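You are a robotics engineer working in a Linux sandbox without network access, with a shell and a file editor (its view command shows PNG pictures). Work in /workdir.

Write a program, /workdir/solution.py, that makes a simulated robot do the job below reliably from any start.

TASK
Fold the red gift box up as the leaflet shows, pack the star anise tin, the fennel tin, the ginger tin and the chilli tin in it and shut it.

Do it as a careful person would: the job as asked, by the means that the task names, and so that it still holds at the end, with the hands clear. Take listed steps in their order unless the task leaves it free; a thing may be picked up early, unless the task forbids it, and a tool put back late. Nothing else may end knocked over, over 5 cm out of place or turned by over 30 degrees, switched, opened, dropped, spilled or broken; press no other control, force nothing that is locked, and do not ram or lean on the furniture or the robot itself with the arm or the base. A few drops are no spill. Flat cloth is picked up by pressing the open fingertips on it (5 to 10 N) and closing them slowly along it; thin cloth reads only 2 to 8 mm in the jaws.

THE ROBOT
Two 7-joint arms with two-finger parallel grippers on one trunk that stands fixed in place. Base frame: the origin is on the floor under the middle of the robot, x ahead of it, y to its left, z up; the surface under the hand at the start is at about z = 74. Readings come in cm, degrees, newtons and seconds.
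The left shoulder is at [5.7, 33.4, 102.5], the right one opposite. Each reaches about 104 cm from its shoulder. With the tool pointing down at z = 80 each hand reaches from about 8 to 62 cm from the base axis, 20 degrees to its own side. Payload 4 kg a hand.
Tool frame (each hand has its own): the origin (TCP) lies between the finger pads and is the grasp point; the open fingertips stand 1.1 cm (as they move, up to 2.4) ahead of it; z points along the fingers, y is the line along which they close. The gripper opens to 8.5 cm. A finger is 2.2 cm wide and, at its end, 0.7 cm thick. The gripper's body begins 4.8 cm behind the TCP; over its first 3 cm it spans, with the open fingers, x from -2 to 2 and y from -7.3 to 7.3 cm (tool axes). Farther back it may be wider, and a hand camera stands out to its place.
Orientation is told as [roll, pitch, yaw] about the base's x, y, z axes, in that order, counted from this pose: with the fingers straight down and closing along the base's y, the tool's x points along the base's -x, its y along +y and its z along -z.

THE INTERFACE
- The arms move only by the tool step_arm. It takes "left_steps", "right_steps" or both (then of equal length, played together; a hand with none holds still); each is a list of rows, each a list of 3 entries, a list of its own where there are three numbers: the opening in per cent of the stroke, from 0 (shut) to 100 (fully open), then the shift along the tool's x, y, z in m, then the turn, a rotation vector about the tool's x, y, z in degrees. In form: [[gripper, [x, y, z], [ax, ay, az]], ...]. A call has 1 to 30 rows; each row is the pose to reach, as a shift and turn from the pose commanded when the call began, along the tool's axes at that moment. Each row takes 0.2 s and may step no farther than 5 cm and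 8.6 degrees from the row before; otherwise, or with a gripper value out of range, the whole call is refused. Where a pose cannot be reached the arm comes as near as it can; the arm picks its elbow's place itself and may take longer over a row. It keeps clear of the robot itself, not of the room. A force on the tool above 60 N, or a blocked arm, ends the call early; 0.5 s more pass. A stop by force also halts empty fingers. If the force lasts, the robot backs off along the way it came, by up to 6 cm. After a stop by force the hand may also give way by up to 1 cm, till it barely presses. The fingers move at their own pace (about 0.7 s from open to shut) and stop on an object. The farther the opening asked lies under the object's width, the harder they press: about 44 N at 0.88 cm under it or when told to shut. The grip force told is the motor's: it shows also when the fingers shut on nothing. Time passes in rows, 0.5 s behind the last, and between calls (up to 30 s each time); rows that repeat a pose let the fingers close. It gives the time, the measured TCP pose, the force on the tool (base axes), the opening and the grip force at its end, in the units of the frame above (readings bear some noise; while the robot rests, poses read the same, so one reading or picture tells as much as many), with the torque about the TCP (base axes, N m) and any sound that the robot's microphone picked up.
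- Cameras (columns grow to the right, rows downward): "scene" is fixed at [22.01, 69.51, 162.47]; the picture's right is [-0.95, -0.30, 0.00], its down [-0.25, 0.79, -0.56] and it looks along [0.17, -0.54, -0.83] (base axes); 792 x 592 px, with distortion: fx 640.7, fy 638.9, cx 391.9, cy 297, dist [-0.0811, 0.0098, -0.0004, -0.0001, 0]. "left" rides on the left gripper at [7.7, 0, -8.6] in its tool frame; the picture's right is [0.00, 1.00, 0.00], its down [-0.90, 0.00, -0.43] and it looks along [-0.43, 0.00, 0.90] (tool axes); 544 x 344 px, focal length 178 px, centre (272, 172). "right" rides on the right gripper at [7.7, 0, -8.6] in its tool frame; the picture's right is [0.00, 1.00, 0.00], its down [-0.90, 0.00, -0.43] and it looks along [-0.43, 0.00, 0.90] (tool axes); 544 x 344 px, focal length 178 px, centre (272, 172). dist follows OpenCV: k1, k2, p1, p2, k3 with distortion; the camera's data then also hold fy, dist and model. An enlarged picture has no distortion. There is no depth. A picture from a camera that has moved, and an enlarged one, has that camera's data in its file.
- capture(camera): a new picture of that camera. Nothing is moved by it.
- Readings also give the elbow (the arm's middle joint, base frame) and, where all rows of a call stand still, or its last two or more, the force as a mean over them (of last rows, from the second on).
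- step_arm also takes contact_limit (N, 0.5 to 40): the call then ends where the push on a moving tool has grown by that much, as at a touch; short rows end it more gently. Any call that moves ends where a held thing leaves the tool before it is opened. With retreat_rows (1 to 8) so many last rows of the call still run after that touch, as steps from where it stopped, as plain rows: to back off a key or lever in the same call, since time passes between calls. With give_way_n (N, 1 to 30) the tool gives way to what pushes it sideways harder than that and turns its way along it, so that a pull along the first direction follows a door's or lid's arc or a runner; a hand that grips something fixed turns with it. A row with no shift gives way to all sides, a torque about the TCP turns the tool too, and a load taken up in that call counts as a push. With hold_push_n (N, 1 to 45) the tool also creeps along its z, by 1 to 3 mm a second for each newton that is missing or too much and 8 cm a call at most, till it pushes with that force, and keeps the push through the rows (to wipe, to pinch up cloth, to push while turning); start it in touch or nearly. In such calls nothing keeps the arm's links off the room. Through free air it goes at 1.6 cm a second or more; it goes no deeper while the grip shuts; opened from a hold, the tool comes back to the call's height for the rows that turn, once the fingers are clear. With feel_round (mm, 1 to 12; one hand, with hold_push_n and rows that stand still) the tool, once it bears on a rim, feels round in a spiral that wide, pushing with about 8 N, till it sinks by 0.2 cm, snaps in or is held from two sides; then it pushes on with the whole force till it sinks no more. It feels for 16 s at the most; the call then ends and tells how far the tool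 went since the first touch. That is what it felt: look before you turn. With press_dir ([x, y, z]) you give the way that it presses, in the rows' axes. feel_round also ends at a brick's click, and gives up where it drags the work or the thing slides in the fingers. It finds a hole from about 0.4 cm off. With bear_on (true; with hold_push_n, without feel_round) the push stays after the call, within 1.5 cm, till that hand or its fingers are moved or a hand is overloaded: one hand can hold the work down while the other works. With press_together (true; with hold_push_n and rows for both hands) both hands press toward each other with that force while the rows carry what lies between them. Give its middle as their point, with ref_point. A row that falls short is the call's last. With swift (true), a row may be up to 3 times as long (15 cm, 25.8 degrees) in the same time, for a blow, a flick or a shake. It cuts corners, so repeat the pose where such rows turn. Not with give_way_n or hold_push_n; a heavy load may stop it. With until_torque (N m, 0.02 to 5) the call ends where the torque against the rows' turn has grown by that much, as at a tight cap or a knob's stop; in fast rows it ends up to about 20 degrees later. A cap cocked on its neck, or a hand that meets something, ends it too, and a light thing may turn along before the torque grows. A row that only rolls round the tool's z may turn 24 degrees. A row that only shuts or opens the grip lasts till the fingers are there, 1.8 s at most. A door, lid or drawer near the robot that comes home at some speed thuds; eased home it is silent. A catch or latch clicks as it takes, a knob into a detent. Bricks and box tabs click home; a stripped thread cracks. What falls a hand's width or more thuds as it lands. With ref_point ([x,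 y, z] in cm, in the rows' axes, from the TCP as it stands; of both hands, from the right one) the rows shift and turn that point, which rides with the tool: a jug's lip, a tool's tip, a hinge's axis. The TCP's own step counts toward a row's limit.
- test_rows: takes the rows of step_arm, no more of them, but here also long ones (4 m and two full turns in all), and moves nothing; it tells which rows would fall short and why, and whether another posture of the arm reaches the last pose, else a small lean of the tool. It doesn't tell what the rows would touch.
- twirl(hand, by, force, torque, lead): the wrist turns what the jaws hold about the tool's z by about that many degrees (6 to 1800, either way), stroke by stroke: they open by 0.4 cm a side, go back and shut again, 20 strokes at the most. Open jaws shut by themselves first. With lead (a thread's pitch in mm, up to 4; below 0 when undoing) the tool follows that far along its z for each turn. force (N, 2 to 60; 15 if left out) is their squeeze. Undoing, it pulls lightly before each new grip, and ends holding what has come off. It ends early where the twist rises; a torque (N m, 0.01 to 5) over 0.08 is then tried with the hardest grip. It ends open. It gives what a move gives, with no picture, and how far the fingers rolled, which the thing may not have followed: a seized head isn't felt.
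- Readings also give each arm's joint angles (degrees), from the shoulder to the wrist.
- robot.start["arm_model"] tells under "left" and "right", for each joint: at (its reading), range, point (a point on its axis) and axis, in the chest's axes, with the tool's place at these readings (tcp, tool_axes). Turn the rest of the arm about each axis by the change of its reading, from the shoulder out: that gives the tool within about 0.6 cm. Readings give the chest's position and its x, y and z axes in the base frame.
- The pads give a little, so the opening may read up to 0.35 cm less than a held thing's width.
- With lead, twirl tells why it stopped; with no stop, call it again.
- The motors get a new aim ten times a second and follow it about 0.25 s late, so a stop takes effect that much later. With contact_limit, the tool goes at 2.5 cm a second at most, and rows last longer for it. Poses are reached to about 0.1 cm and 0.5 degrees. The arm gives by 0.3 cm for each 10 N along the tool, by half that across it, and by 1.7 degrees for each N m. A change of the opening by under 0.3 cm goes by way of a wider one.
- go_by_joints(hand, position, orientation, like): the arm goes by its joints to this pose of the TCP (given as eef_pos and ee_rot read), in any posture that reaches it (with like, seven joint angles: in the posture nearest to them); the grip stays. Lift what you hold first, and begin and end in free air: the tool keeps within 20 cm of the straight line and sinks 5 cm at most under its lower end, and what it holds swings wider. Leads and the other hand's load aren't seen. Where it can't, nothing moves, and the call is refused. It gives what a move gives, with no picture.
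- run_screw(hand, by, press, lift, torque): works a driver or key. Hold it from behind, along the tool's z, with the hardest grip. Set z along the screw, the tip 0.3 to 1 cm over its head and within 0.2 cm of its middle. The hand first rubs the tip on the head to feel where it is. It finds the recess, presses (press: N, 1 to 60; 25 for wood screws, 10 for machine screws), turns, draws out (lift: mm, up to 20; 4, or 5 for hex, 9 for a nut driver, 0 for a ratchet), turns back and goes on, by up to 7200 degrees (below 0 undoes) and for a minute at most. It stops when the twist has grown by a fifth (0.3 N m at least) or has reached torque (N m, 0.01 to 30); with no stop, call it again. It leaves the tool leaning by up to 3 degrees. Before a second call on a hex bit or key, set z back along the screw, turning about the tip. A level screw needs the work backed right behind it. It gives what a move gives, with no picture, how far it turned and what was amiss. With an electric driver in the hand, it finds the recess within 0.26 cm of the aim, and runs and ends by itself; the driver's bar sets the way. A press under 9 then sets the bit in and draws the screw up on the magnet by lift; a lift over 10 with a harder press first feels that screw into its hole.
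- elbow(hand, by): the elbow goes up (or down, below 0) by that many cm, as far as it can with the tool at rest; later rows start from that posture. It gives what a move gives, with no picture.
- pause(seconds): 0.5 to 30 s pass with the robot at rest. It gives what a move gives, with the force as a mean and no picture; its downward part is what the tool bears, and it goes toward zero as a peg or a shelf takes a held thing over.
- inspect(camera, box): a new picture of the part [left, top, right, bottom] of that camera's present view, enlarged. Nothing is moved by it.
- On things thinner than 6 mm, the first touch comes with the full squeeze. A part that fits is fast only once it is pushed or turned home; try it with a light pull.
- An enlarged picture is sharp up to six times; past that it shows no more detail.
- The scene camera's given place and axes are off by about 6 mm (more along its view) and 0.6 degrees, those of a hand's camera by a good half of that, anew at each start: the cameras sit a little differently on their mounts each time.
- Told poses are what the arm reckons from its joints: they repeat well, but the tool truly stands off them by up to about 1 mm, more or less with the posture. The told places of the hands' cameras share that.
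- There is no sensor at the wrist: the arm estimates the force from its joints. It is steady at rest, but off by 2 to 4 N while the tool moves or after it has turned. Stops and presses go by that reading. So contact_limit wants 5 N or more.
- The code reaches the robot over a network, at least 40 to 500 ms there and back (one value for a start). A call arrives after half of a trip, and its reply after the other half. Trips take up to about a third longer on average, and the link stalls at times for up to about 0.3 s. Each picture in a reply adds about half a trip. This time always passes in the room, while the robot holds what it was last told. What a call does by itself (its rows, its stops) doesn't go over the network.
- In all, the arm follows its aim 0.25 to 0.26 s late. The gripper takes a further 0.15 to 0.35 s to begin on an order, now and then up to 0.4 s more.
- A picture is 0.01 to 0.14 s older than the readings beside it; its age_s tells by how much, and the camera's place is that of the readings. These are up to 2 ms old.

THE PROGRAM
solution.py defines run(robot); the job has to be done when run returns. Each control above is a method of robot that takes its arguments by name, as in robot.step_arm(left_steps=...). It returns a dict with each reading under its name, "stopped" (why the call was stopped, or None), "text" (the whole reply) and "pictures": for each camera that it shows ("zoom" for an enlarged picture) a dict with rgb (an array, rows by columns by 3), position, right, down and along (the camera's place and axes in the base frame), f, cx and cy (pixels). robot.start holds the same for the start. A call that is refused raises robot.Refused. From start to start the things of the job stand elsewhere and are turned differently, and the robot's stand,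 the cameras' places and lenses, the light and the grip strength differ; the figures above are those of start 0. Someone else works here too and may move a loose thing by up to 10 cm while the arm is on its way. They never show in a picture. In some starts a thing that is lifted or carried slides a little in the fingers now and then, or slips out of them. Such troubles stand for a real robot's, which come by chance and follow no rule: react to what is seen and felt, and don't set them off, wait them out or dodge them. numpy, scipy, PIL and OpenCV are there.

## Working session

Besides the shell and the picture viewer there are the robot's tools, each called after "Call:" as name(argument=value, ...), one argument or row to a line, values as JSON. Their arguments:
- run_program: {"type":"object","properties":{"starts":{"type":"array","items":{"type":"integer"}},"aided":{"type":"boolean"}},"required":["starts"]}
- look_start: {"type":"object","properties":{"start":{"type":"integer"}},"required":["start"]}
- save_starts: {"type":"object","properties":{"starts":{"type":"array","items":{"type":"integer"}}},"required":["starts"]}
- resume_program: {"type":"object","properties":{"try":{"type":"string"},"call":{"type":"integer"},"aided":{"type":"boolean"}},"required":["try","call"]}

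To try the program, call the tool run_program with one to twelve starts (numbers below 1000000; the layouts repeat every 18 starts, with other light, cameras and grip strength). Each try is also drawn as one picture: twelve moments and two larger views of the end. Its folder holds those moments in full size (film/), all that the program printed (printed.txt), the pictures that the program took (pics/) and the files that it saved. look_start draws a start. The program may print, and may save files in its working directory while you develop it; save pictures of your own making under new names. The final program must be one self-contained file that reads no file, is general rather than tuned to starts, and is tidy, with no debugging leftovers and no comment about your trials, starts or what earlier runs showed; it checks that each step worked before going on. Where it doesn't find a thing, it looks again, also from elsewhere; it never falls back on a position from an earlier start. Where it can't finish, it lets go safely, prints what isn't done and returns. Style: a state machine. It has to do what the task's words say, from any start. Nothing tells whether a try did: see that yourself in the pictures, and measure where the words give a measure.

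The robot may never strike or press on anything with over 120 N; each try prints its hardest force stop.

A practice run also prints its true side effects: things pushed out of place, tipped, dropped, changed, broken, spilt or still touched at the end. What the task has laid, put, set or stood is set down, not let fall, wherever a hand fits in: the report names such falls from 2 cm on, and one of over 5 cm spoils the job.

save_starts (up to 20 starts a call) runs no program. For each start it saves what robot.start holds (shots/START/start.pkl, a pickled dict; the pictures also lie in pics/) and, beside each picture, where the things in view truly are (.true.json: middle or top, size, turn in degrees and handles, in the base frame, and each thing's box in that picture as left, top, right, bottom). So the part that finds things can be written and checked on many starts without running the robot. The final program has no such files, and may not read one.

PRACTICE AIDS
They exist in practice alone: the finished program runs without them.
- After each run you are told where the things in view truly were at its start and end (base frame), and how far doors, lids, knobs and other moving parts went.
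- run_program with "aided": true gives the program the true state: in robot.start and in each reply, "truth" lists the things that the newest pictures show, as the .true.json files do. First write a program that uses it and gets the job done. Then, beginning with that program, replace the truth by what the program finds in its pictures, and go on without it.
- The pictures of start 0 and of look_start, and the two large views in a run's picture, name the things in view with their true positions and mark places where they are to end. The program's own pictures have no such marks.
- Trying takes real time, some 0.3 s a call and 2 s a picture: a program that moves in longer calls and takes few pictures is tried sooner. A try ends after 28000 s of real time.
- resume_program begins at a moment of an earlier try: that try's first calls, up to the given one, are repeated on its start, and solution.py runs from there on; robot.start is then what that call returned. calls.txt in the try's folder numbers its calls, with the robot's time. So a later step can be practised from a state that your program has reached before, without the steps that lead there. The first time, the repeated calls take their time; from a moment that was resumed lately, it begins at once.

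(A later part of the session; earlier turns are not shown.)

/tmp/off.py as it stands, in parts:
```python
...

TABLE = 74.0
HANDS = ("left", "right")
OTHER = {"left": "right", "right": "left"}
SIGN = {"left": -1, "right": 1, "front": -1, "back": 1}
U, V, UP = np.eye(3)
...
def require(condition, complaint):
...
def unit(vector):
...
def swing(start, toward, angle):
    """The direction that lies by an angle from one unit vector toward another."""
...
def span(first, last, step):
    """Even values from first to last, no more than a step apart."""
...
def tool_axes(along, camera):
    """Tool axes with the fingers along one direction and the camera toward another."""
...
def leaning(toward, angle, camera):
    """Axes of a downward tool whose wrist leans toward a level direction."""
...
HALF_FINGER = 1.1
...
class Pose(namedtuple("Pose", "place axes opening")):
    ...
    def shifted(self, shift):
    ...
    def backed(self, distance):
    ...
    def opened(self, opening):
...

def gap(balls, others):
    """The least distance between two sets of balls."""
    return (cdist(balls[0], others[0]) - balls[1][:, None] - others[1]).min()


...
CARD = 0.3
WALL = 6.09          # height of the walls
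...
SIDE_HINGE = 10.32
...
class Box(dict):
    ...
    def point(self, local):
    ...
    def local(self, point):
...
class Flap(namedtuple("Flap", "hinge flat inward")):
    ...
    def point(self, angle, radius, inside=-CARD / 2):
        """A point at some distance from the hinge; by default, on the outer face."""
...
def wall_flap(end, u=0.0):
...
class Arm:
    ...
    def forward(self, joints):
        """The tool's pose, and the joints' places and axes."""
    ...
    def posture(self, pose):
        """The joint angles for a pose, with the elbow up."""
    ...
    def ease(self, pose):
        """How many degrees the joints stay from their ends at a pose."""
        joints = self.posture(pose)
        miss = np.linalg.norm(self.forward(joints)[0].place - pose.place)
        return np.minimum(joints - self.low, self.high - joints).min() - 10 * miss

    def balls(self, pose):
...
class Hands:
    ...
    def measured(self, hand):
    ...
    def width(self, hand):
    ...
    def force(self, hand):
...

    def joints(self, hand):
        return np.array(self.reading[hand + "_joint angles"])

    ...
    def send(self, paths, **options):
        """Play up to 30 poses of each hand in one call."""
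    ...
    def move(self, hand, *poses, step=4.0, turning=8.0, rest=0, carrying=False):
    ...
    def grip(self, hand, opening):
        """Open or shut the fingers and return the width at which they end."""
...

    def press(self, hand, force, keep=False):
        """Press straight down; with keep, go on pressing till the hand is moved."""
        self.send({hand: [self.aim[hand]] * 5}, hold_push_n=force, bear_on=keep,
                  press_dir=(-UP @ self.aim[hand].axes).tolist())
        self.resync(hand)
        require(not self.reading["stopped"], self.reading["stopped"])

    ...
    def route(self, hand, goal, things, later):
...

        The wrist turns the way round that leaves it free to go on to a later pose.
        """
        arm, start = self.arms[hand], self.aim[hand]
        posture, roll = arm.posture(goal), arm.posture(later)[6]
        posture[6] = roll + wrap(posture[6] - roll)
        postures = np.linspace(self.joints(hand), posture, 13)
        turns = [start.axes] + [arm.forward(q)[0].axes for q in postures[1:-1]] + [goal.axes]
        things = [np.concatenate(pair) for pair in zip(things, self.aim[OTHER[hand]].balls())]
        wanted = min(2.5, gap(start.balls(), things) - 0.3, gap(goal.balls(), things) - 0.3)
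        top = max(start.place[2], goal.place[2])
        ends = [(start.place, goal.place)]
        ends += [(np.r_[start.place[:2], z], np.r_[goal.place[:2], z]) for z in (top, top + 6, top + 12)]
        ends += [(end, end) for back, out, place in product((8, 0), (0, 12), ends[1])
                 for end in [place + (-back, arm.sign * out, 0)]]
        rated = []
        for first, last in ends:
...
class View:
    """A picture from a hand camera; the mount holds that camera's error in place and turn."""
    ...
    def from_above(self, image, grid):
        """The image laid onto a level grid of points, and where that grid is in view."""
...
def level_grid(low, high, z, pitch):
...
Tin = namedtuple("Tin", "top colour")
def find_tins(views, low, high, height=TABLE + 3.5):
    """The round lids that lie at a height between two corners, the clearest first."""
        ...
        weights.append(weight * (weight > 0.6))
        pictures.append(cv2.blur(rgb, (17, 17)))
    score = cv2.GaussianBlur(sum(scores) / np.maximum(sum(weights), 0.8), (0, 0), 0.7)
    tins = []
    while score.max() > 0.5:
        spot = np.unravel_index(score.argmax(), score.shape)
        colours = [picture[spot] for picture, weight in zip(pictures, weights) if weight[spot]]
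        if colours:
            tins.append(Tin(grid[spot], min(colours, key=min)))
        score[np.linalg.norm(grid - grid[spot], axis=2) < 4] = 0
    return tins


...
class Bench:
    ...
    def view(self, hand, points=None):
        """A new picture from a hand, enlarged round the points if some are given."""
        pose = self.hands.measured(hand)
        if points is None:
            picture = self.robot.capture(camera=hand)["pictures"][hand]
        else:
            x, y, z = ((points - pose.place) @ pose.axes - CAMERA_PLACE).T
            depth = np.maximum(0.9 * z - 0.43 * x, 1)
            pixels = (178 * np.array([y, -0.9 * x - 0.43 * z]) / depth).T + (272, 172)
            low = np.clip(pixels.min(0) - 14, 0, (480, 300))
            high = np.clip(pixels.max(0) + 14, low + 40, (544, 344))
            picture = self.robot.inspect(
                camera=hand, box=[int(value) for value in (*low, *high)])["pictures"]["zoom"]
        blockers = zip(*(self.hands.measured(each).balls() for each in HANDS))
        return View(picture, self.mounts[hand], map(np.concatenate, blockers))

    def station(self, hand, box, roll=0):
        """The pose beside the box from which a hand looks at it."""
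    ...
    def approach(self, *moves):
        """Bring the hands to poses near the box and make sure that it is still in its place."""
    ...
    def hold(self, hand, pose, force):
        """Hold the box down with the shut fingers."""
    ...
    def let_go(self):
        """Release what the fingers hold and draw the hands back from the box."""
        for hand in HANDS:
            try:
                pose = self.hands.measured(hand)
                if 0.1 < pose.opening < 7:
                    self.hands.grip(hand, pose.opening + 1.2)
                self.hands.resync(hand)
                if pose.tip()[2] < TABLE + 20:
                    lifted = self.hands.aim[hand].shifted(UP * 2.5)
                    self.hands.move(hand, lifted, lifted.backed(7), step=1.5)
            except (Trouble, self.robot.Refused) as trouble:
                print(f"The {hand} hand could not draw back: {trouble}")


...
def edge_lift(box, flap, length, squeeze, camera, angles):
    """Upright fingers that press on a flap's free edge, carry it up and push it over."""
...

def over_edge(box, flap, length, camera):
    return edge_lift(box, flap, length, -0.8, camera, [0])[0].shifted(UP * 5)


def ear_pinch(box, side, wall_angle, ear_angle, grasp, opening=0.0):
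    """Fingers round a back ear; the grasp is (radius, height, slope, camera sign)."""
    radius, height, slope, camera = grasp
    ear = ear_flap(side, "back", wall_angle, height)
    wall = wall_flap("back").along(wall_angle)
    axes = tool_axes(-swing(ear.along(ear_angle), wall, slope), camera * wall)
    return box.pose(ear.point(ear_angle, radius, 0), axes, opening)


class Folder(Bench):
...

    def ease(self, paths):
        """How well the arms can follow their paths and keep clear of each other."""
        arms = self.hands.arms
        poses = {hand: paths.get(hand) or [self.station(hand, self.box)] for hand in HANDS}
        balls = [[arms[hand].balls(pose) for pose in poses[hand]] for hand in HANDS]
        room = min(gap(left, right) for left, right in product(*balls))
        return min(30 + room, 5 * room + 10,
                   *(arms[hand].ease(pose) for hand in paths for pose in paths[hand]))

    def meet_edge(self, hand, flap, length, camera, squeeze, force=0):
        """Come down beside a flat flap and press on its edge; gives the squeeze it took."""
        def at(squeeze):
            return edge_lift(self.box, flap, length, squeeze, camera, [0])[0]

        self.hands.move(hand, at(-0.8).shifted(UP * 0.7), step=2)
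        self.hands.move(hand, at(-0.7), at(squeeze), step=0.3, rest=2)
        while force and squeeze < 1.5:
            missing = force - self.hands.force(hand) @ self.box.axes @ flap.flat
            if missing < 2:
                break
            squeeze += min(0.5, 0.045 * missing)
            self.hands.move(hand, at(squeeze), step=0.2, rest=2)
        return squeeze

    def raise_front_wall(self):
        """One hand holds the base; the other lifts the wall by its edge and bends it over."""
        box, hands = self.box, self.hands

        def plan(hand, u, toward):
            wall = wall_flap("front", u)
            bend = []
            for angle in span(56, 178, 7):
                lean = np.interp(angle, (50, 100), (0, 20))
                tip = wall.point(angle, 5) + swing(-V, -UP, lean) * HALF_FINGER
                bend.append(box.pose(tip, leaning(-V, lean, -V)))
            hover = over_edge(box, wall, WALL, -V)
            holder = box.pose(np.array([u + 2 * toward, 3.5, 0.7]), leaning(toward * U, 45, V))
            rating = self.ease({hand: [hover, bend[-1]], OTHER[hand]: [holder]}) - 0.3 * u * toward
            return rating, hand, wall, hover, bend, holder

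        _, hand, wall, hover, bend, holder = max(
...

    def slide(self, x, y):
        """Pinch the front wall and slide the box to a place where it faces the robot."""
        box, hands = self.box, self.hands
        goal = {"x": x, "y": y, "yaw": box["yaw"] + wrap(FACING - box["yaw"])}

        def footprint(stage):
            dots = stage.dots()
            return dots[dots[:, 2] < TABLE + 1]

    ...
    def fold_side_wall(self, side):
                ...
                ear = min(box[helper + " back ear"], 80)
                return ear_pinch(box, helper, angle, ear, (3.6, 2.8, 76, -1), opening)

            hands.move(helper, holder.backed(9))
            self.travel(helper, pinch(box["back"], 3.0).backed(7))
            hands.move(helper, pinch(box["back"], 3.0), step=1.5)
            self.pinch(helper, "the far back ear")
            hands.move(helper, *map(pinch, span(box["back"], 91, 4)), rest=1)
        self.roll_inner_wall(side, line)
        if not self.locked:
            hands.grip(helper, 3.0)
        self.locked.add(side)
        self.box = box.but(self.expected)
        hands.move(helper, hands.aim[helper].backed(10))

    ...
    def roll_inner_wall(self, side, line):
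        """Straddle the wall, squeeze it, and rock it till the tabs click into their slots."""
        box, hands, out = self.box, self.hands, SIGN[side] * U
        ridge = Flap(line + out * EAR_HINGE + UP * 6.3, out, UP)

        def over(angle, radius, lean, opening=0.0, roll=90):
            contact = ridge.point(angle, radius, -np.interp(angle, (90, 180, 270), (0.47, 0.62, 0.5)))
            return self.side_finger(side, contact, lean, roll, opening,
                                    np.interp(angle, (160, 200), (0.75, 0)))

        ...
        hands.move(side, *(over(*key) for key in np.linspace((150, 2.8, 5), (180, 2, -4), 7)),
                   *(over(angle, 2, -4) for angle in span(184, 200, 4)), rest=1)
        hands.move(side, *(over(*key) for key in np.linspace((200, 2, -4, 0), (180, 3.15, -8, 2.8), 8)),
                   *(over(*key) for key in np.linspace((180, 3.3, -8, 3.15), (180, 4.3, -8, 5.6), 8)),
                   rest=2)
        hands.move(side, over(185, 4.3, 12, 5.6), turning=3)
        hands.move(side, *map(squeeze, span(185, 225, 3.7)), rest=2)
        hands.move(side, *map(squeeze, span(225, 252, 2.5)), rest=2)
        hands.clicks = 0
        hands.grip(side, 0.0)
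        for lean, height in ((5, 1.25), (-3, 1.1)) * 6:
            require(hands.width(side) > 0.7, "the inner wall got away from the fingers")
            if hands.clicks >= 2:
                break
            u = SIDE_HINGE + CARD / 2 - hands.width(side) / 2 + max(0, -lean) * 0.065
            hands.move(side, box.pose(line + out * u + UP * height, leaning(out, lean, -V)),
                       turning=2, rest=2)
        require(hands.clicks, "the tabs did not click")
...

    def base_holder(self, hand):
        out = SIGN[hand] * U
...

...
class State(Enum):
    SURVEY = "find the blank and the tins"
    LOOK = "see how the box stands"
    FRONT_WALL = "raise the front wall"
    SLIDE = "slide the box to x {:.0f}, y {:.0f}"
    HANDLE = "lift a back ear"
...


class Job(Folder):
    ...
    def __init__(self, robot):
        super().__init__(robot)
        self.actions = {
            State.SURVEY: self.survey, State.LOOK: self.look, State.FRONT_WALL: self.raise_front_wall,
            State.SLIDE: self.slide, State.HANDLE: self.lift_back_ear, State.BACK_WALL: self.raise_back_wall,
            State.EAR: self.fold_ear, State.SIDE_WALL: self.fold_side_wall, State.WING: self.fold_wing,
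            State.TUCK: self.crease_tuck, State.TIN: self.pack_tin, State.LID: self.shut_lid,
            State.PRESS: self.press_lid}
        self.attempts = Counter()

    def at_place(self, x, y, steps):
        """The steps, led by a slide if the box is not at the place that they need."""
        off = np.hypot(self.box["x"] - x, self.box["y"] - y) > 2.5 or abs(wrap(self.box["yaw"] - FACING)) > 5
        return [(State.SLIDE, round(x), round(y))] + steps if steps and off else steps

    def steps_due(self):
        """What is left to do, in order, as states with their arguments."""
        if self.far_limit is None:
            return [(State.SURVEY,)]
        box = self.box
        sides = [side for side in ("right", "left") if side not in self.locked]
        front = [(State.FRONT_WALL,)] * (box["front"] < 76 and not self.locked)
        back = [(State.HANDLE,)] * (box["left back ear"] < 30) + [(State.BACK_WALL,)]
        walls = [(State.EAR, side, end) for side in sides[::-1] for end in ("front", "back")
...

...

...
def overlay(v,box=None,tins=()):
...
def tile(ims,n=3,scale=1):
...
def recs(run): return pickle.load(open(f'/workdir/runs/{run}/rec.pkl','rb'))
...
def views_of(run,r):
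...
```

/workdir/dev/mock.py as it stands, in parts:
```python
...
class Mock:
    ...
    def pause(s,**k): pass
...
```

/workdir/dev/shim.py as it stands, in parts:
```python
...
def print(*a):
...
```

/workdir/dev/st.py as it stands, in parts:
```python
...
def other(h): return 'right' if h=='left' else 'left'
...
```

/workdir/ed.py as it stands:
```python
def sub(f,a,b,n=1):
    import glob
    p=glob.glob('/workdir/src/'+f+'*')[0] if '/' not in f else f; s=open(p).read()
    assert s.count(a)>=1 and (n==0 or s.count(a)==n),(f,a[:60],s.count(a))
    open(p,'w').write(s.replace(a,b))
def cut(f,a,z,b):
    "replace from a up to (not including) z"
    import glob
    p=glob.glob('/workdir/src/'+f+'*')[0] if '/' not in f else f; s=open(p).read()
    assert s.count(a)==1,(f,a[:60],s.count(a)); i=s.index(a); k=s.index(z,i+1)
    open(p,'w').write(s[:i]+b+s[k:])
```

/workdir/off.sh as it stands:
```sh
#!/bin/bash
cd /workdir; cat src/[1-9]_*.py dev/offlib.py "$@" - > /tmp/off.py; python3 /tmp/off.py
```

```bash
cd /workdir; cat > dev/rock.py <<'E'
import re,glob,sys
for d in sorted(glob.glob(f'/workdir/runs/{sys.argv[1]}*')):
    out=[]
    for l in open(d+'/log.txt'):
        if l.startswith('STEP'):
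            side=l.split()[2][0] if 'SIDE_W' in l else None
            if side: out.append('| '+side); first=True
        elif out and side and 'roll_inner' in l or (out and side and 'seat_' in l):
            m=re.search(r'w ([\d.]+) ([\d.]+)',l); t=re.search(side+r't=(\d+)',l)
            if m and .6<float(m[1])<1.7:
                if first: out.append(f'{float(m[2]):.0f}N'); first=False
                out.append(t[1] if t else '?')
            if 'heard' in l: out.append('C'*l.count('click'))
    print(d.split('start')[-1],*out)
E
python3 dev/rock.py 059; for s in 0 4 12; do ./lg.py 059_start$s 'SIDE_WALL right' 'finish|approach [0-9]* share' 12 | sed 's/ x=.*//; s/lfe=[0-9]* lbe=[0-9]* //; s/err \[[^]]*\]//'; done;  ./lg.py 059_start9 'SIDE_WALL right' 'roll_|press' | tail -7 | sed 's/ x=.*//; s/lfe=[0-9]* lbe=[0-9]* //'
```

```text
0 | r 44N 68 67 71 69 73 72 75 73 76 74 78 75 78 | r | r 44N 80 CC | l 44N 70 68 74 73 78 76 80 CC
1 | r 24N 69 69 77 76 81 CC | l 24N 71 74 75 80 CC
10 | r 38N 69 67 73 71 76 74 78 76 81 CC | l 28N 70 69 75 74 80 CC
11 | r 25N 69 69 77 77 80 CC | l 24N 70 78 78 81 CC
12 | r 40N 70 67 72 70 74 72 76 73 77 74 78 76 79 | r 41N 79 78 79 79 80 79 80 80 81 80 81 80 82 | r 41N 81 79 80 79 81 80 81 80 82 80 82 81 83 | r 41N 82 80 82 80 82 81 83 82 84 82 84 83 85
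3 | r 39N 72 70 74 73 78 76 80 CC | l 38N 69 67 73 72 78 76 81 CC
4 | r 44N 69 66 71 68 72 69 73 70 74 71 75 71 75 | r 43N 73 69 73 69 73 70 73 70 73 70 73 70 74 | r 44N 78 CC | l 19N 69 66 70 69 74 72 77 75 79 78 80 CC
5 | r 19N 73 70 71 78 78 80 CC | l 17N 69 72 74 80 CC
6 | r 21N 70 78 78 81 CC | l 18N 70 76 77 80 CC
7 | r 32N 69 69 75 75 80 CC | l 32N 70 77 77 81 CC
8 | r 19N 70 78 78 81 CC | l 15N 75 72 76 81 CC
9 | r 20N 71 78 78 80 CC | l 21N 69 77 78 80 CC
STEP SIDE_WALL right call 186 t 461.7
 approach 191 share 0.74 miss 48/106953  |
Trying to fold and lock the right side wall: the tabs did not click
 finish 233 share 0.75 miss 507/78361  rfe:82/90 rt:90/79 ri:90/100 |
 finish 233 share 0.77 miss 472/78316  rfe:82/90 rt:69/79 ri:90/100 |
STEP SIDE_WALL right call 233 t 577.1
 approach 238 share 0.25 miss 14/40210  |
Trying to fold and lock the right side wall: the box is no longer where it was
 finish 245 share 0.74 miss 9/91727  rfe:83/90 rt:88/79 ri:90/100 |
STEP SIDE_WALL right call 245 t 610.5
 approach 250 share 0.29 miss 0/36198  |
 finish 279 share 0.74 miss 10/101346  |
STEP SIDE_WALL right call 169 t 430.6
 approach 174 share 0.76 miss 68/107800  |
Trying to fold and lock the right side wall: the tabs did not click
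 finish 216 share 0.72 miss 1/77935  rfe:97/90 rt:89/76 ri:90/103 |
 finish 216 share 0.66 miss 445/79634  rfe:97/90 rt:89/76 ri:90/103 |
STEP SIDE_WALL right call 216 t 544.8
 approach 221 share 0.43 miss 33/34456  |
Trying to fold and lock the right side wall: the tabs did not click
 finish 258 share 0.67 miss 587/103172  rt:89/75 ri:89/104 |
 finish 258 share 0.71 miss 2/101016  rt:88/75 ri:97/104 |
STEP SIDE_WALL right call 258 t 652.9
 approach 263 share 0.48 miss 36/36764  |
STEP SIDE_WALL right call 189 t 523.0
 approach 194 share 0.81 miss 40/109118  |
Trying to fold and lock the right side wall: the tabs did not click
 finish 236 share 0.77 miss 0/77116  rt:52/80 ri:118/100 |
 finish 236 share 0.71 miss 629/78073  rfe:83/90 rt:88/80 ri:90/100 |
STEP SIDE_WALL right call 236 t 646.9
 approach 241 share 0.46 miss 0/34375  |
Trying to fold and lock the right side wall: the tabs did not click
 finish 278 share 0.74 miss 12/101244  rt:49/82 ri:117/97 |
 finish 278 share 0.75 miss 12/101473  rt:45/82 ri:125/97 |
STEP SIDE_WALL right call 278 t 759.8
 approach 283 share 0.46 miss 0/34478  |
 ! 195 roll_inner_wall heard: click, click
 . 196 s r roll_ [-2 0 1] w 4.25 0.1 rfe=90 rbe=90 ro=90 rt=80 ri=99
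 . 197 s r roll_ [-1 0 1] w 4.25 0.1 rfe=90 rbe=90 ro=90 rt=80 ri=99
 . 198 s r roll_ [-1 0 1] w 0.0 17.5 rfe=90 rbe=90 ro=90 rt=80 ri=99
 . 199 s r roll_ [-2 0 1] w 0.0 17.0 rfe=90 rbe=90 ro=90 rt=80 ri=99
 . 200 s r press 422 F [-6 -7 24] w 0.0 17.0 rfe=90 rbe=90 ro=90 rt=82 ri=98
 . 201 s r roll_ [-2 0 0] w 0.0 16.5 rfe=90 ro=90 rt=82 ri=98
```

```bash
cd /workdir; cat > dev/tins.py <<'E'
import re,glob,sys,numpy as np
for d in sorted(glob.glob(f'/workdir/runs/{sys.argv[1]}*')):
    last={}; order=[]; ev=[]
    for l in open(d+'/log.txt'):
        m=re.search(r"\{'.*\}",l)
        if l.startswith('  .') and m:
            w=float(re.search(r' w ([\d.]+)',l)[1])
            for k,p in eval(m[0]).items():
                if p[1]>5 and abs(p[0]-44)<6 and k not in order: order.append(k)
                if k in last and (k not in order or last[k][1]>5) and (np.abs(np.subtract(p,last[k])[:3]).max()>.5 or p[3]!=last[k][3]): ev.append(f'{l.split()[1]}:{k}{last[k][:2]}->{p}')
                last[k]=p
    print(d.split('start')[-1],*order,*ev)
E
python3 dev/tins.py 059; ./off.sh <<'E'
for s in(0,1,3,4,5,6,7,8,9,10,11,12):
    R=recs(f'059_start{s}'); last={}; pb=None
    for r in R:
        for k,p in r.get('tins',{}).items():
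            if k in last and p[1]<5 and np.abs(np.subtract(p,last[k][1])[:3]).max()>.5: print(s,k,last[k],r['n'],p)
            last[k]=(r['n'],p)
ims=[]
for s,sel in((7,[3,4,-1]),(5,[]),(6,[])):
    run=f'059_start{s}'; R=recs(run); I=[i for i,r in enumerate(R) if 'trouble' in r and 'tin' in r['trouble'][0]]
    for i in [I[0]-1,I[0]-2]:
        r=R[i]; vs=views_of(run,r); ims.append(overlay(vs[-1],None,find_tins(vs,*r['args'])))
tile(ims,2)
E
```

```text
0 st fe gi ch 390:st(47.1, 19.3)->(47.1, 19.3, 75.9, 0) 408:fe(47.1, 12.7)->(47.0, 12.8, 75.9, 0) 426:gi(41.8, 19.4)->(41.8, 19.4, 75.9, 0) 444:ch(41.7, 12.8)->(41.8, 12.8, 75.9, 0)
1 st fe gi ch 323:st(46.9, 19.3)->(46.9, 19.2, 75.9, 0) 341:fe(47.1, 12.6)->(47.2, 12.6, 75.9, 0) 359:gi(41.8, 19.3)->(41.8, 19.2, 75.9, 0) 377:ch(41.9, 12.8)->(41.9, 12.8, 75.9, 0)
10 ch fe gi st 361:ch(47.2, 19.4)->(47.3, 19.4, 75.9, 0) 373:fe(28.9, -27.2)->(31.3, -25.3, 76.0, 0) 379:fe(47.2, 13.0)->(47.1, 12.9, 75.9, 0) 397:gi(41.9, 19.5)->(41.9, 19.5, 75.9, 0) 415:st(41.9, 12.8)->(42.0, 12.8, 75.9, 0)
11 st fe gi ch 326:st(46.9, 19.6)->(46.9, 19.6, 77.5, 1) 328:st(46.9, 19.6)->(46.9, 19.6, 75.9, 0) 346:fe(46.8, 12.9)->(46.8, 12.9, 75.9, 0) 364:gi(41.6, 19.5)->(41.7, 19.5, 75.9, 0) 382:ch(41.4, 13.0)->(41.5, 13.0, 75.9, 0)
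12
3 st fe gi ch 345:st(47.3, 20.1)->(47.3, 20.1, 75.9, 0) 363:fe(47.1, 13.5)->(47.1, 13.4, 75.9, 0) 381:gi(41.8, 20.2)->(41.9, 20.2, 75.9, 0) 399:ch(41.9, 13.6)->(41.9, 13.6, 75.9, 0)
4 st fe gi ch 407:st(43.6, 19.6)->(47.2, 19.5, 77.2, 0) 409:st(47.2, 19.5)->(47.2, 19.5, 75.9, 0) 427:fe(46.9, 12.9)->(46.9, 13.0, 75.9, 0) 444:gi(41.9, 19.7)->(41.9, 19.7, 77.2, 1) 446:gi(41.9, 19.7)->(42.0, 19.6, 75.9, 0) 464:ch(41.8, 13.0)->(41.8, 13.0, 75.9, 0)
5 st fe gi ch 325:st(47.0, 19.5)->(47.0, 19.5, 75.9, 0) 345:fe(46.9, 12.8)->(47.0, 12.7, 75.9, 0) 362:gi(41.6, 19.5)->(41.6, 19.4, 75.9, 0) 374:ch(50.5, -12.5)->(50.0, -17.3, 76.0, 0) 394:ch(41.4, 12.8)->(41.5, 12.8, 75.9, 0)
6 st fe gi ch 324:st(47.1, 20.5)->(47.2, 20.5, 75.9, 0) 342:fe(46.8, 14.0)->(46.9, 14.0, 75.9, 0) 354:gi(42.2, -12.1)->(40.8, -6.5, 76.0, 0) 374:gi(41.7, 20.6)->(41.7, 20.6, 75.9, 0) 392:ch(41.5, 13.9)->(41.6, 14.0, 75.9, 0)
7 st ch 313:st(29.3, -10.4)->(31.7, -12.3, 76.0, 0) 315:fe(30.2, -18.2)->(30.5, -18.0, 76.9, 72) 315:gi(37.1, -9.5)->(36.6, -10.7, 76.8, 78) 316:fe(30.5, -18.0)->(30.6, -17.8, 76.6, 86) 316:gi(36.6, -10.7)->(36.8, -10.7, 76.6, 86) 319:st(47.2, 19.5)->(47.2, 19.5, 75.9, 0) 363:ch(47.0, 12.8)->(47.1, 12.8, 75.9, 0)
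8 ch fe gi st 347:ch(47.2, 19.6)->(47.1, 19.6, 75.9, 0) 365:fe(47.1, 13.0)->(47.1, 13.0, 75.9, 0) 383:gi(41.7, 19.5)->(41.8, 19.5, 75.9, 0) 401:st(41.6, 12.9)->(41.7, 13.0, 75.9, 0)
9 st fe gi ch 318:st(46.7, 19.5)->(46.8, 19.6, 75.9, 0) 336:fe(46.8, 13.0)->(46.8, 12.9, 75.9, 0) 354:gi(41.5, 19.6)->(41.6, 19.6, 75.9, 0) 372:ch(41.5, 13.0)->(41.5, 12.9, 75.9, 0)
5 ch (372, (50.5, -12.5, 76.0, 0)) 375 (50.0, -17.6, 76.0, 0)
6 gi (352, (42.2, -12.1, 76.0, 0)) 355 (40.8, -6.3, 76.0, 0)
7 st (311, (29.3, -10.4, 76.0, 0)) 314 (31.7, -12.3, 76.0, 0)
7 fe (314, (30.2, -18.2, 76.0, 0)) 325 (30.6, -17.8, 76.6, 86)
7 gi (314, (37.1, -9.5, 76.0, 0)) 325 (36.8, -10.7, 76.6, 86)
10 fe (371, (28.9, -27.2, 76.0, 0)) 374 (31.3, -25.3, 76.0, 0)
```

View /tmp/a.png

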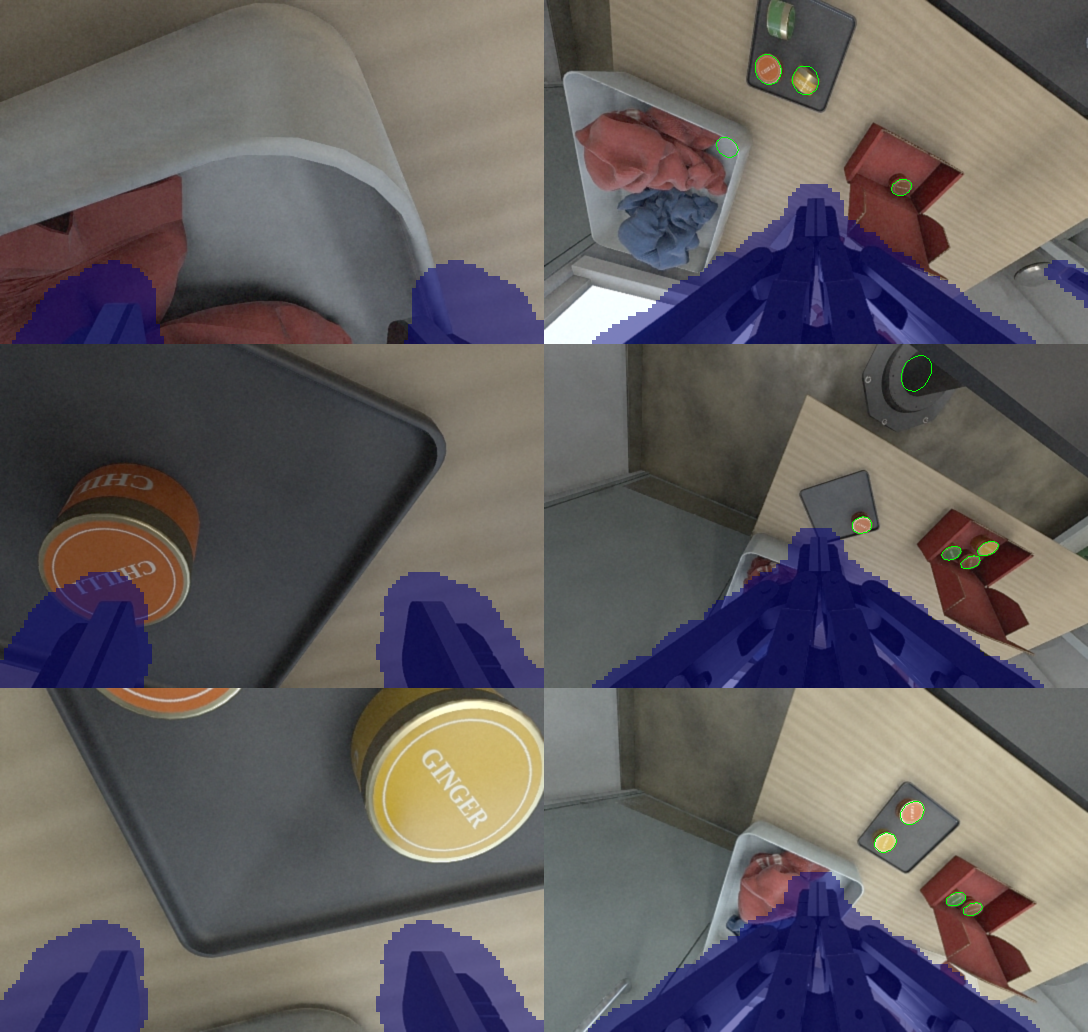

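```bash
cd /workdir
./off.sh <<'E'
import inspect
src=inspect.getsource(find_tins).replace('tins.append(Tin(grid[spot], min(colours, key=min)))','tins.append((grid[spot], min(colours, key=min),score.max()))').replace('> 0.5:','> 0.42:'); exec(src)
S={}
for d in sorted(glob.glob('runs/05[89]*')):
    run=d[5:]; known={}
    for r in recs(run):
        known.update(r.get('tins',{}))
        if r.get('kind')!='tins' or not known: continue
        a=r['args']; kind='survey' if len(r['views'])>4 else 'over' if a[1][0]-a[0][0]>30 else 'box' if a[1][0]-a[0][0]>10 else 'close'
        for top,c,s in find_tins(views_of(run,r),*a):
            k=min(known,key=lambda k:np.linalg.norm(top[:2]-known[k][:2])); ok=np.linalg.norm(top[:2]-known[k][:2])<1.2 and known[k][3]<10
            S.setdefault((kind,k if ok else 'FALSE'),[]).append((s,c[0]-c[1],c[1]-c[2],c[1]))
for k,v in sorted(S.items()): v=np.array(v); print(k,len(v),'score',np.percentile(v[:,0],[0,50,100]),'RG',np.percentile(v[:,1],[0,50,100]).round(),'GB',np.percentile(v[:,2],[0,50,100]).round(),'G',np.percentile(v[:,3],[0,50,100]).round())
E
```

```text
('box', 'FALSE') 2 score [0.42 0.42 0.42] RG [ 9. 10. 10.] GB [14. 14. 15.] G [89. 94. 99.]
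('box', 'ch') 21 score [0.9  0.92 0.96] RG [43. 53. 71.] GB [19. 24. 32.] G [52. 59. 84.]
('box', 'fe') 35 score [0.88 0.91 0.94] RG [-27. -21. -15.] GB [21. 25. 33.] G [51. 67. 92.]
('box', 'gi') 23 score [0.93 0.95 0.96] RG [19. 24. 33.] GB [52. 63. 82.] G [ 79. 103. 135.]
('box', 'st') 46 score [0.8  0.89 0.93] RG [19. 25. 31.] GB [13. 16. 20.] G [32. 42. 57.]
('close', 'FALSE') 4 score [0.42 0.44 0.48] RG [-5.  0.  9.] GB [-5. 11. 17.] G [18. 86. 89.]
('close', 'ch') 12 score [0.84 0.92 0.96] RG [43. 55. 58.] GB [13. 24. 28.] G [ 53.  67. 114.]
('close', 'fe') 11 score [0.84 0.89 0.95] RG [-32. -26. -19.] GB [19. 25. 35.] G [ 59.  81. 130.]
('close', 'gi') 11 score [0.87 0.93 0.96] RG [15. 22. 26.] GB [39. 54. 68.] G [ 87. 103. 167.]
('close', 'st') 12 score [0.8  0.87 0.9 ] RG [13. 23. 35.] GB [-2. 15. 21.] G [ 39.  58. 105.]
('over', 'FALSE') 157 score [0.42 0.47 0.63] RG [-18.  16.  49.] GB [-8.  2. 60.] G [ 10.  47. 166.]
('over', 'ch') 71 score [0.81 0.95 0.97] RG [43. 60. 80.] GB [21. 29. 39.] G [ 52.  93. 165.]
('over', 'fe') 47 score [0.85 0.9  0.97] RG [-44. -24. -12.] GB [24. 31. 49.] G [ 63.  95. 155.]
('over', 'gi') 49 score [0.91 0.96 0.97] RG [17. 27. 36.] GB [ 41.  69. 100.] G [103. 135. 217.]
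('over', 'st') 71 score [0.77 0.84 0.97] RG [ 5. 28. 38.] GB [ 8. 16. 26.] G [ 40.  53. 203.]
('survey', 'FALSE') 1 score [0.43 0.43 0.43] RG [41. 41. 41.] GB [2. 2. 2.] G [35. 35. 35.]
('survey', 'ch') 14 score [0.68 0.8  0.87] RG [39. 57. 75.] GB [18. 26. 36.] G [53. 76. 97.]
('survey', 'fe') 14 score [0.51 0.78 0.86] RG [-32. -27. -16.] GB [19. 27. 35.] G [ 63.  88. 109.]
('survey', 'gi') 14 score [0.7  0.77 0.9 ] RG [16. 24. 32.] GB [43. 63. 95.] G [ 81. 115. 154.]
('survey', 'st') 14 score [0.55 0.67 0.86] RG [14. 25. 34.] GB [ 9. 18. 24.] G [45. 60. 78.]
```

```bash
cd /workdir; cp -r src /tmp/src059; python3 - <<'E'
from ed import *
# --- arms: keep off the post
sub('1','TABLE = 74.0\n','TABLE = 74.0\nMAST = np.array([-6.4, 0.0])     # the robot\'s own mast, between its arms\n')
sub('2','''        """How many degrees the joints stay from their ends at a pose."""
        joints = self.posture(pose)
        miss = np.linalg.norm(self.forward(joints)[0].place - pose.place)
        return np.minimum(joints - self.low, self.high - joints).min() - 10 * miss
''','''        """Rates how far the joints stay from their ends at a pose, and the links from the mast."""
        joints = self.posture(pose)
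        reached, points, _ = self.forward(joints)
        margins = np.r_[joints - self.low, self.high - joints,
                        3 * (np.linalg.norm(points[:, :2] - MAST, axis=1) - 15)]
        return margins.min() - 10 * np.linalg.norm(reached.place - pose.place)
''')
sub('2','''    def press(self, hand, force, keep=False):
        """Press straight down; with keep, go on pressing till the hand is moved."""
        self.send({hand: [self.aim[hand]] * 5}, hold_push_n=force, bear_on=keep,
                  press_dir=(-UP @ self.aim[hand].axes).tolist())
''','''    def press(self, hand, force, keep=False, shifts=()):
        """Press straight down, also during some shifts; with keep, till the hand is moved again."""
        pose = self.aim[hand]
        self.send({hand: [pose] * 5 + [pose.shifted(shift) for shift in shifts]},
                  hold_push_n=force, bear_on=keep, press_dir=(-UP @ pose.axes).tolist())
''')
sub('2','''    def joints(self, hand):''','''    def squeeze(self, hand):
        return self.reading[hand + "_grip_force"]

    def joints(self, hand):''')
sub('4','self.hands.move(hand, lifted, lifted.backed(7), step=1.5)','self.hands.move(hand, lifted, lifted.backed(7).opened(max(lifted.opening, 1)), step=1.5)')
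# --- front wall
cut('5','def over_edge','def ear_pinch','''def over_edge(box, flap, length, camera, angle=0):
    return edge_lift(box, flap, length, -0.8, camera, [angle])[0].shifted(UP * 5)


''')
cut('5','    def ease(self, paths)','    def slide(','''    def ease(self, paths):
        """How well the arms can follow their paths and keep clear of each other."""
        arms = self.hands.arms
        poses = {hand: paths.get(hand) or [self.station(hand, self.box)] for hand in HANDS}
        balls = [[join(pose.balls(), arms[hand].balls(pose)) for pose in poses[hand]] for hand in HANDS]
        room = min(gap(left, right) for left, right in product(*balls))
        return min(27 + room, 7 * room + 3,
                   *(arms[hand].ease(pose) for hand in paths for pose in paths[hand]))

    def share_out(self, path_at, v):
        """Choose a hand and a line for a path, and how the other hand holds the card on that line."""
        rated = []
        for hand, u, camera in product(HANDS, (-6, 0, 6), (V - U, V + U)):
            arm = self.hands.arms[OTHER[hand]]
            home = unit(self.box.local(arm.points[0]) * (1, 1, 0))
            for toward in (home, V):
                holder = self.box.pose(np.array([u, v, 0.5]), leaning(toward, 12, camera))
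                rating = min(self.ease({hand: path_at(u), OTHER[hand]: [holder]}), arm.posture(holder)[5] + 10)
                rated.append((rating - abs(u) / 3, hand, u, holder))
        return max(rated, key=first_item)[1:]

    def meet_edge(self, hand, flap, length, camera, squeeze, force=0, angle=0):
        """Come down beside a flap and press on its edge; gives the squeeze it took."""
        def at(squeeze):
            return edge_lift(self.box, flap, length, squeeze, camera, [angle])[0]

        self.hands.move(hand, at(-0.8).shifted(UP * 0.7), step=2)
        self.hands.move(hand, at(-0.7), at(squeeze), step=0.3, rest=2)
        while force and squeeze < 1.5:
            missing = force - self.hands.force(hand) @ self.box.axes @ flap.flat
            if missing < 2:
                break
            squeeze += min(0.5, 0.045 * missing)
            self.hands.move(hand, at(squeeze), step=0.2, rest=2)
        return squeeze

    def front_push(self, u, angles):
        """Fingers that push the front wall over from outside."""
        leans = np.interp(angles, (50, 100), (0, 20))
        return [self.box.pose(wall_flap("front", u).point(angle, 5) + swing(-V, -UP, lean) * HALF_FINGER,
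                              leaning(-V, lean, -V)) for angle, lean in zip(angles, leans)]

    def lift_front_wall(self):
        """One hand holds the base; the other lifts the wall off the table by its edge."""
        box, hands, first = self.box, self.hands, self.box["front"] * (self.box["front"] > 6)

        def hover(u):
            return over_edge(box, wall_flap("front", u), WALL, -V, first)

        hand, u, holder = self.share_out(lambda u: [hover(u), *self.front_push(u, (60, 100))], 2)
        wall, bend = wall_flap("front", u), self.front_push(u, span(56, 105, 7))
        self.approach((OTHER[hand], holder.shifted(UP * 5)), (hand, hover(u)))
        self.expected = {"front": 50}
        self.hold(OTHER[hand], holder, 38)
        squeeze = self.meet_edge(hand, wall, WALL, -V, 0.4, force=0 if first else 18, angle=first)
        hands.move(hand, *edge_lift(box, wall, WALL, squeeze, -V, span(first + 3, 50, 4)))
        hands.move(hand, *bend, step=0.7, rest=2)
        hands.move(hand, *bend[::-1], over_edge(box, wall, WALL, -V), hover(u).shifted(UP * 6), step=1.5)
        hands.move(OTHER[hand], holder.shifted(UP * 10))

    def crease_front_wall(self):
        """Bend the lifted wall far over and keep it there a while, so that it stays upright."""
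        box, hands = self.box, self.hands
        hand, u, holder = self.share_out(lambda u: self.front_push(u, (40, 178)), 10.5)
        bend = self.front_push(u, span(56, 178, 7))
        beside = bend[0].shifted(box.axes @ -V * 3.5)
        self.approach((OTHER[hand], holder.shifted(UP * 5)), (hand, beside.shifted(UP * 5)))
        self.expected = {"front": 90, "left front ear": -42, "right front ear": -42}
        self.hold(OTHER[hand], holder, 33)
        hands.move(hand, beside, *bend, step=0.7, rest=2)
        self.robot.pause(seconds=15)
        hands.move(hand, *bend[::-1], bend[0].shifted(UP * 7), step=1.5)
        hands.move(OTHER[hand], holder.shifted(UP * 10))

''')
sub('1','''def gap(balls, others):''','''def join(*sets):
    """Several sets of balls as one."""
    return [np.concatenate(part) for part in zip(*sets)]


def gap(balls, others):''')
sub('2','things = [np.concatenate(pair) for pair in zip(things, self.aim[OTHER[hand]].balls())]','things = join(things, self.aim[OTHER[hand]].balls())')
sub('4','''        blockers = zip(*(self.hands.measured(each).balls() for each in HANDS))
        return View(picture, self.mounts[hand], map(np.concatenate, blockers))
''','''        return View(picture, self.mounts[hand], join(*(self.hands.measured(each).balls() for each in HANDS)))
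''')
sub('6','''    FRONT_WALL = "raise the front wall"
''','''    FRONT_EDGE = "lift the front wall"
    FRONT_WALL = "crease the front wall"
''')
cut('6','        self.actions = {','        self.attempts','''        self.actions = {
            State.SURVEY: self.survey,
            State.LOOK: self.look,
            State.FRONT_EDGE: self.lift_front_wall,
            State.FRONT_WALL: self.crease_front_wall,
            State.SLIDE: self.slide,
            State.HANDLE: self.lift_back_ear,
            State.BACK_WALL: self.raise_back_wall,
            State.EAR: self.fold_ear,
            State.SIDE_WALL: self.fold_side_wall,
            State.WING: self.fold_wing,
            State.TUCK: self.crease_tuck,
            State.TIN: self.pack_tin,
            State.LID: self.shut_lid,
            State.PRESS: self.press_lid,
        }
''')
sub('6','''        front = [(State.FRONT_WALL,)] * (box["front"] < 76 and not self.locked)
''','''        front = [(State.FRONT_EDGE,)] * (box["front"] < 36)
        front += [(State.FRONT_WALL,)] * (box["front"] < 76 and box["back"] < 10)
''')
# --- side wall
cut('5','        hands.clicks = 0\n','    def base_holder','''
    def seat_tabs(self, side, line):
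        """Rock the squeezed wall till its tabs click into their slots, and press it down."""
        box, hands, out = self.box, self.hands, SIGN[side] * U
        above = box.pose(line + out * 9.95 + UP * 6.8, tool_axes(-UP, -V))
        for again in range(3):
            if again:
                hands.grip(side, 4.2)
                hands.move(side, above.shifted(-UP * 5.4).opened(4.2), step=1.5)
            opening = 0.0
            hands.grip(side, opening)
            for lean, height in ((5, 1.25), (-3, 1.1)) * 5:
                require(hands.width(side) > 0.7, "the inner wall got away from the fingers")
                if hands.clicks >= 2:
                    break
                if hands.squeeze(side) > 26:
                    opening = 0.58      # under a hard squeeze the layers cannot slide
                u = SIDE_HINGE + CARD / 2 - hands.width(side) / 2 + max(0, -lean) * 0.065
                hands.move(side, box.pose(line + out * u + UP * height, leaning(out, lean, -V), opening),
                           turning=2, rest=2)
            hands.grip(side, 4.2)
            hands.move(side, hands.aim[side].shifted(UP * 7))
            hands.grip(side, 0.0)
            hands.move(side, above)
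            hands.press(side, 25, shifts=np.outer(np.sin(np.arange(1, 17) * np.pi / 4), box.axes @ out * 0.35))
            hands.move(side, above.shifted(UP * 5))
            if hands.clicks >= 2:
                break
        require(hands.clicks, "the tabs did not click")
        hands.clicks = 0

''')
sub('5','''        self.roll_inner_wall(side, line)
''','''        self.roll_inner_wall(side, line)
        self.seat_tabs(side, line)
''')
sub('5','"""Straddle the wall, squeeze it, and rock it till the tabs click into their slots."""','"""Push the inner wall over the ears, straddle the ridge and squeeze the wall together."""')
E
./off.sh <<'E'
run='059_start7'; R=[r for r in recs(run) if r.get('kind')=='tins' and r['n']>370 and r['args'][1][0]-r['args'][0][0]>30][:4]
ims=[]
for r in R:
    v=views_of(run,r)[-1]; g=level_grid((24,-25),(44,-4),76.7,.07); ims.append((255*(v.from_above(v.rgb,g)[0].clip(0,255)/255)**.7).astype(np.uint8))
tile(ims,4)
E
```

```text
(no output)
```

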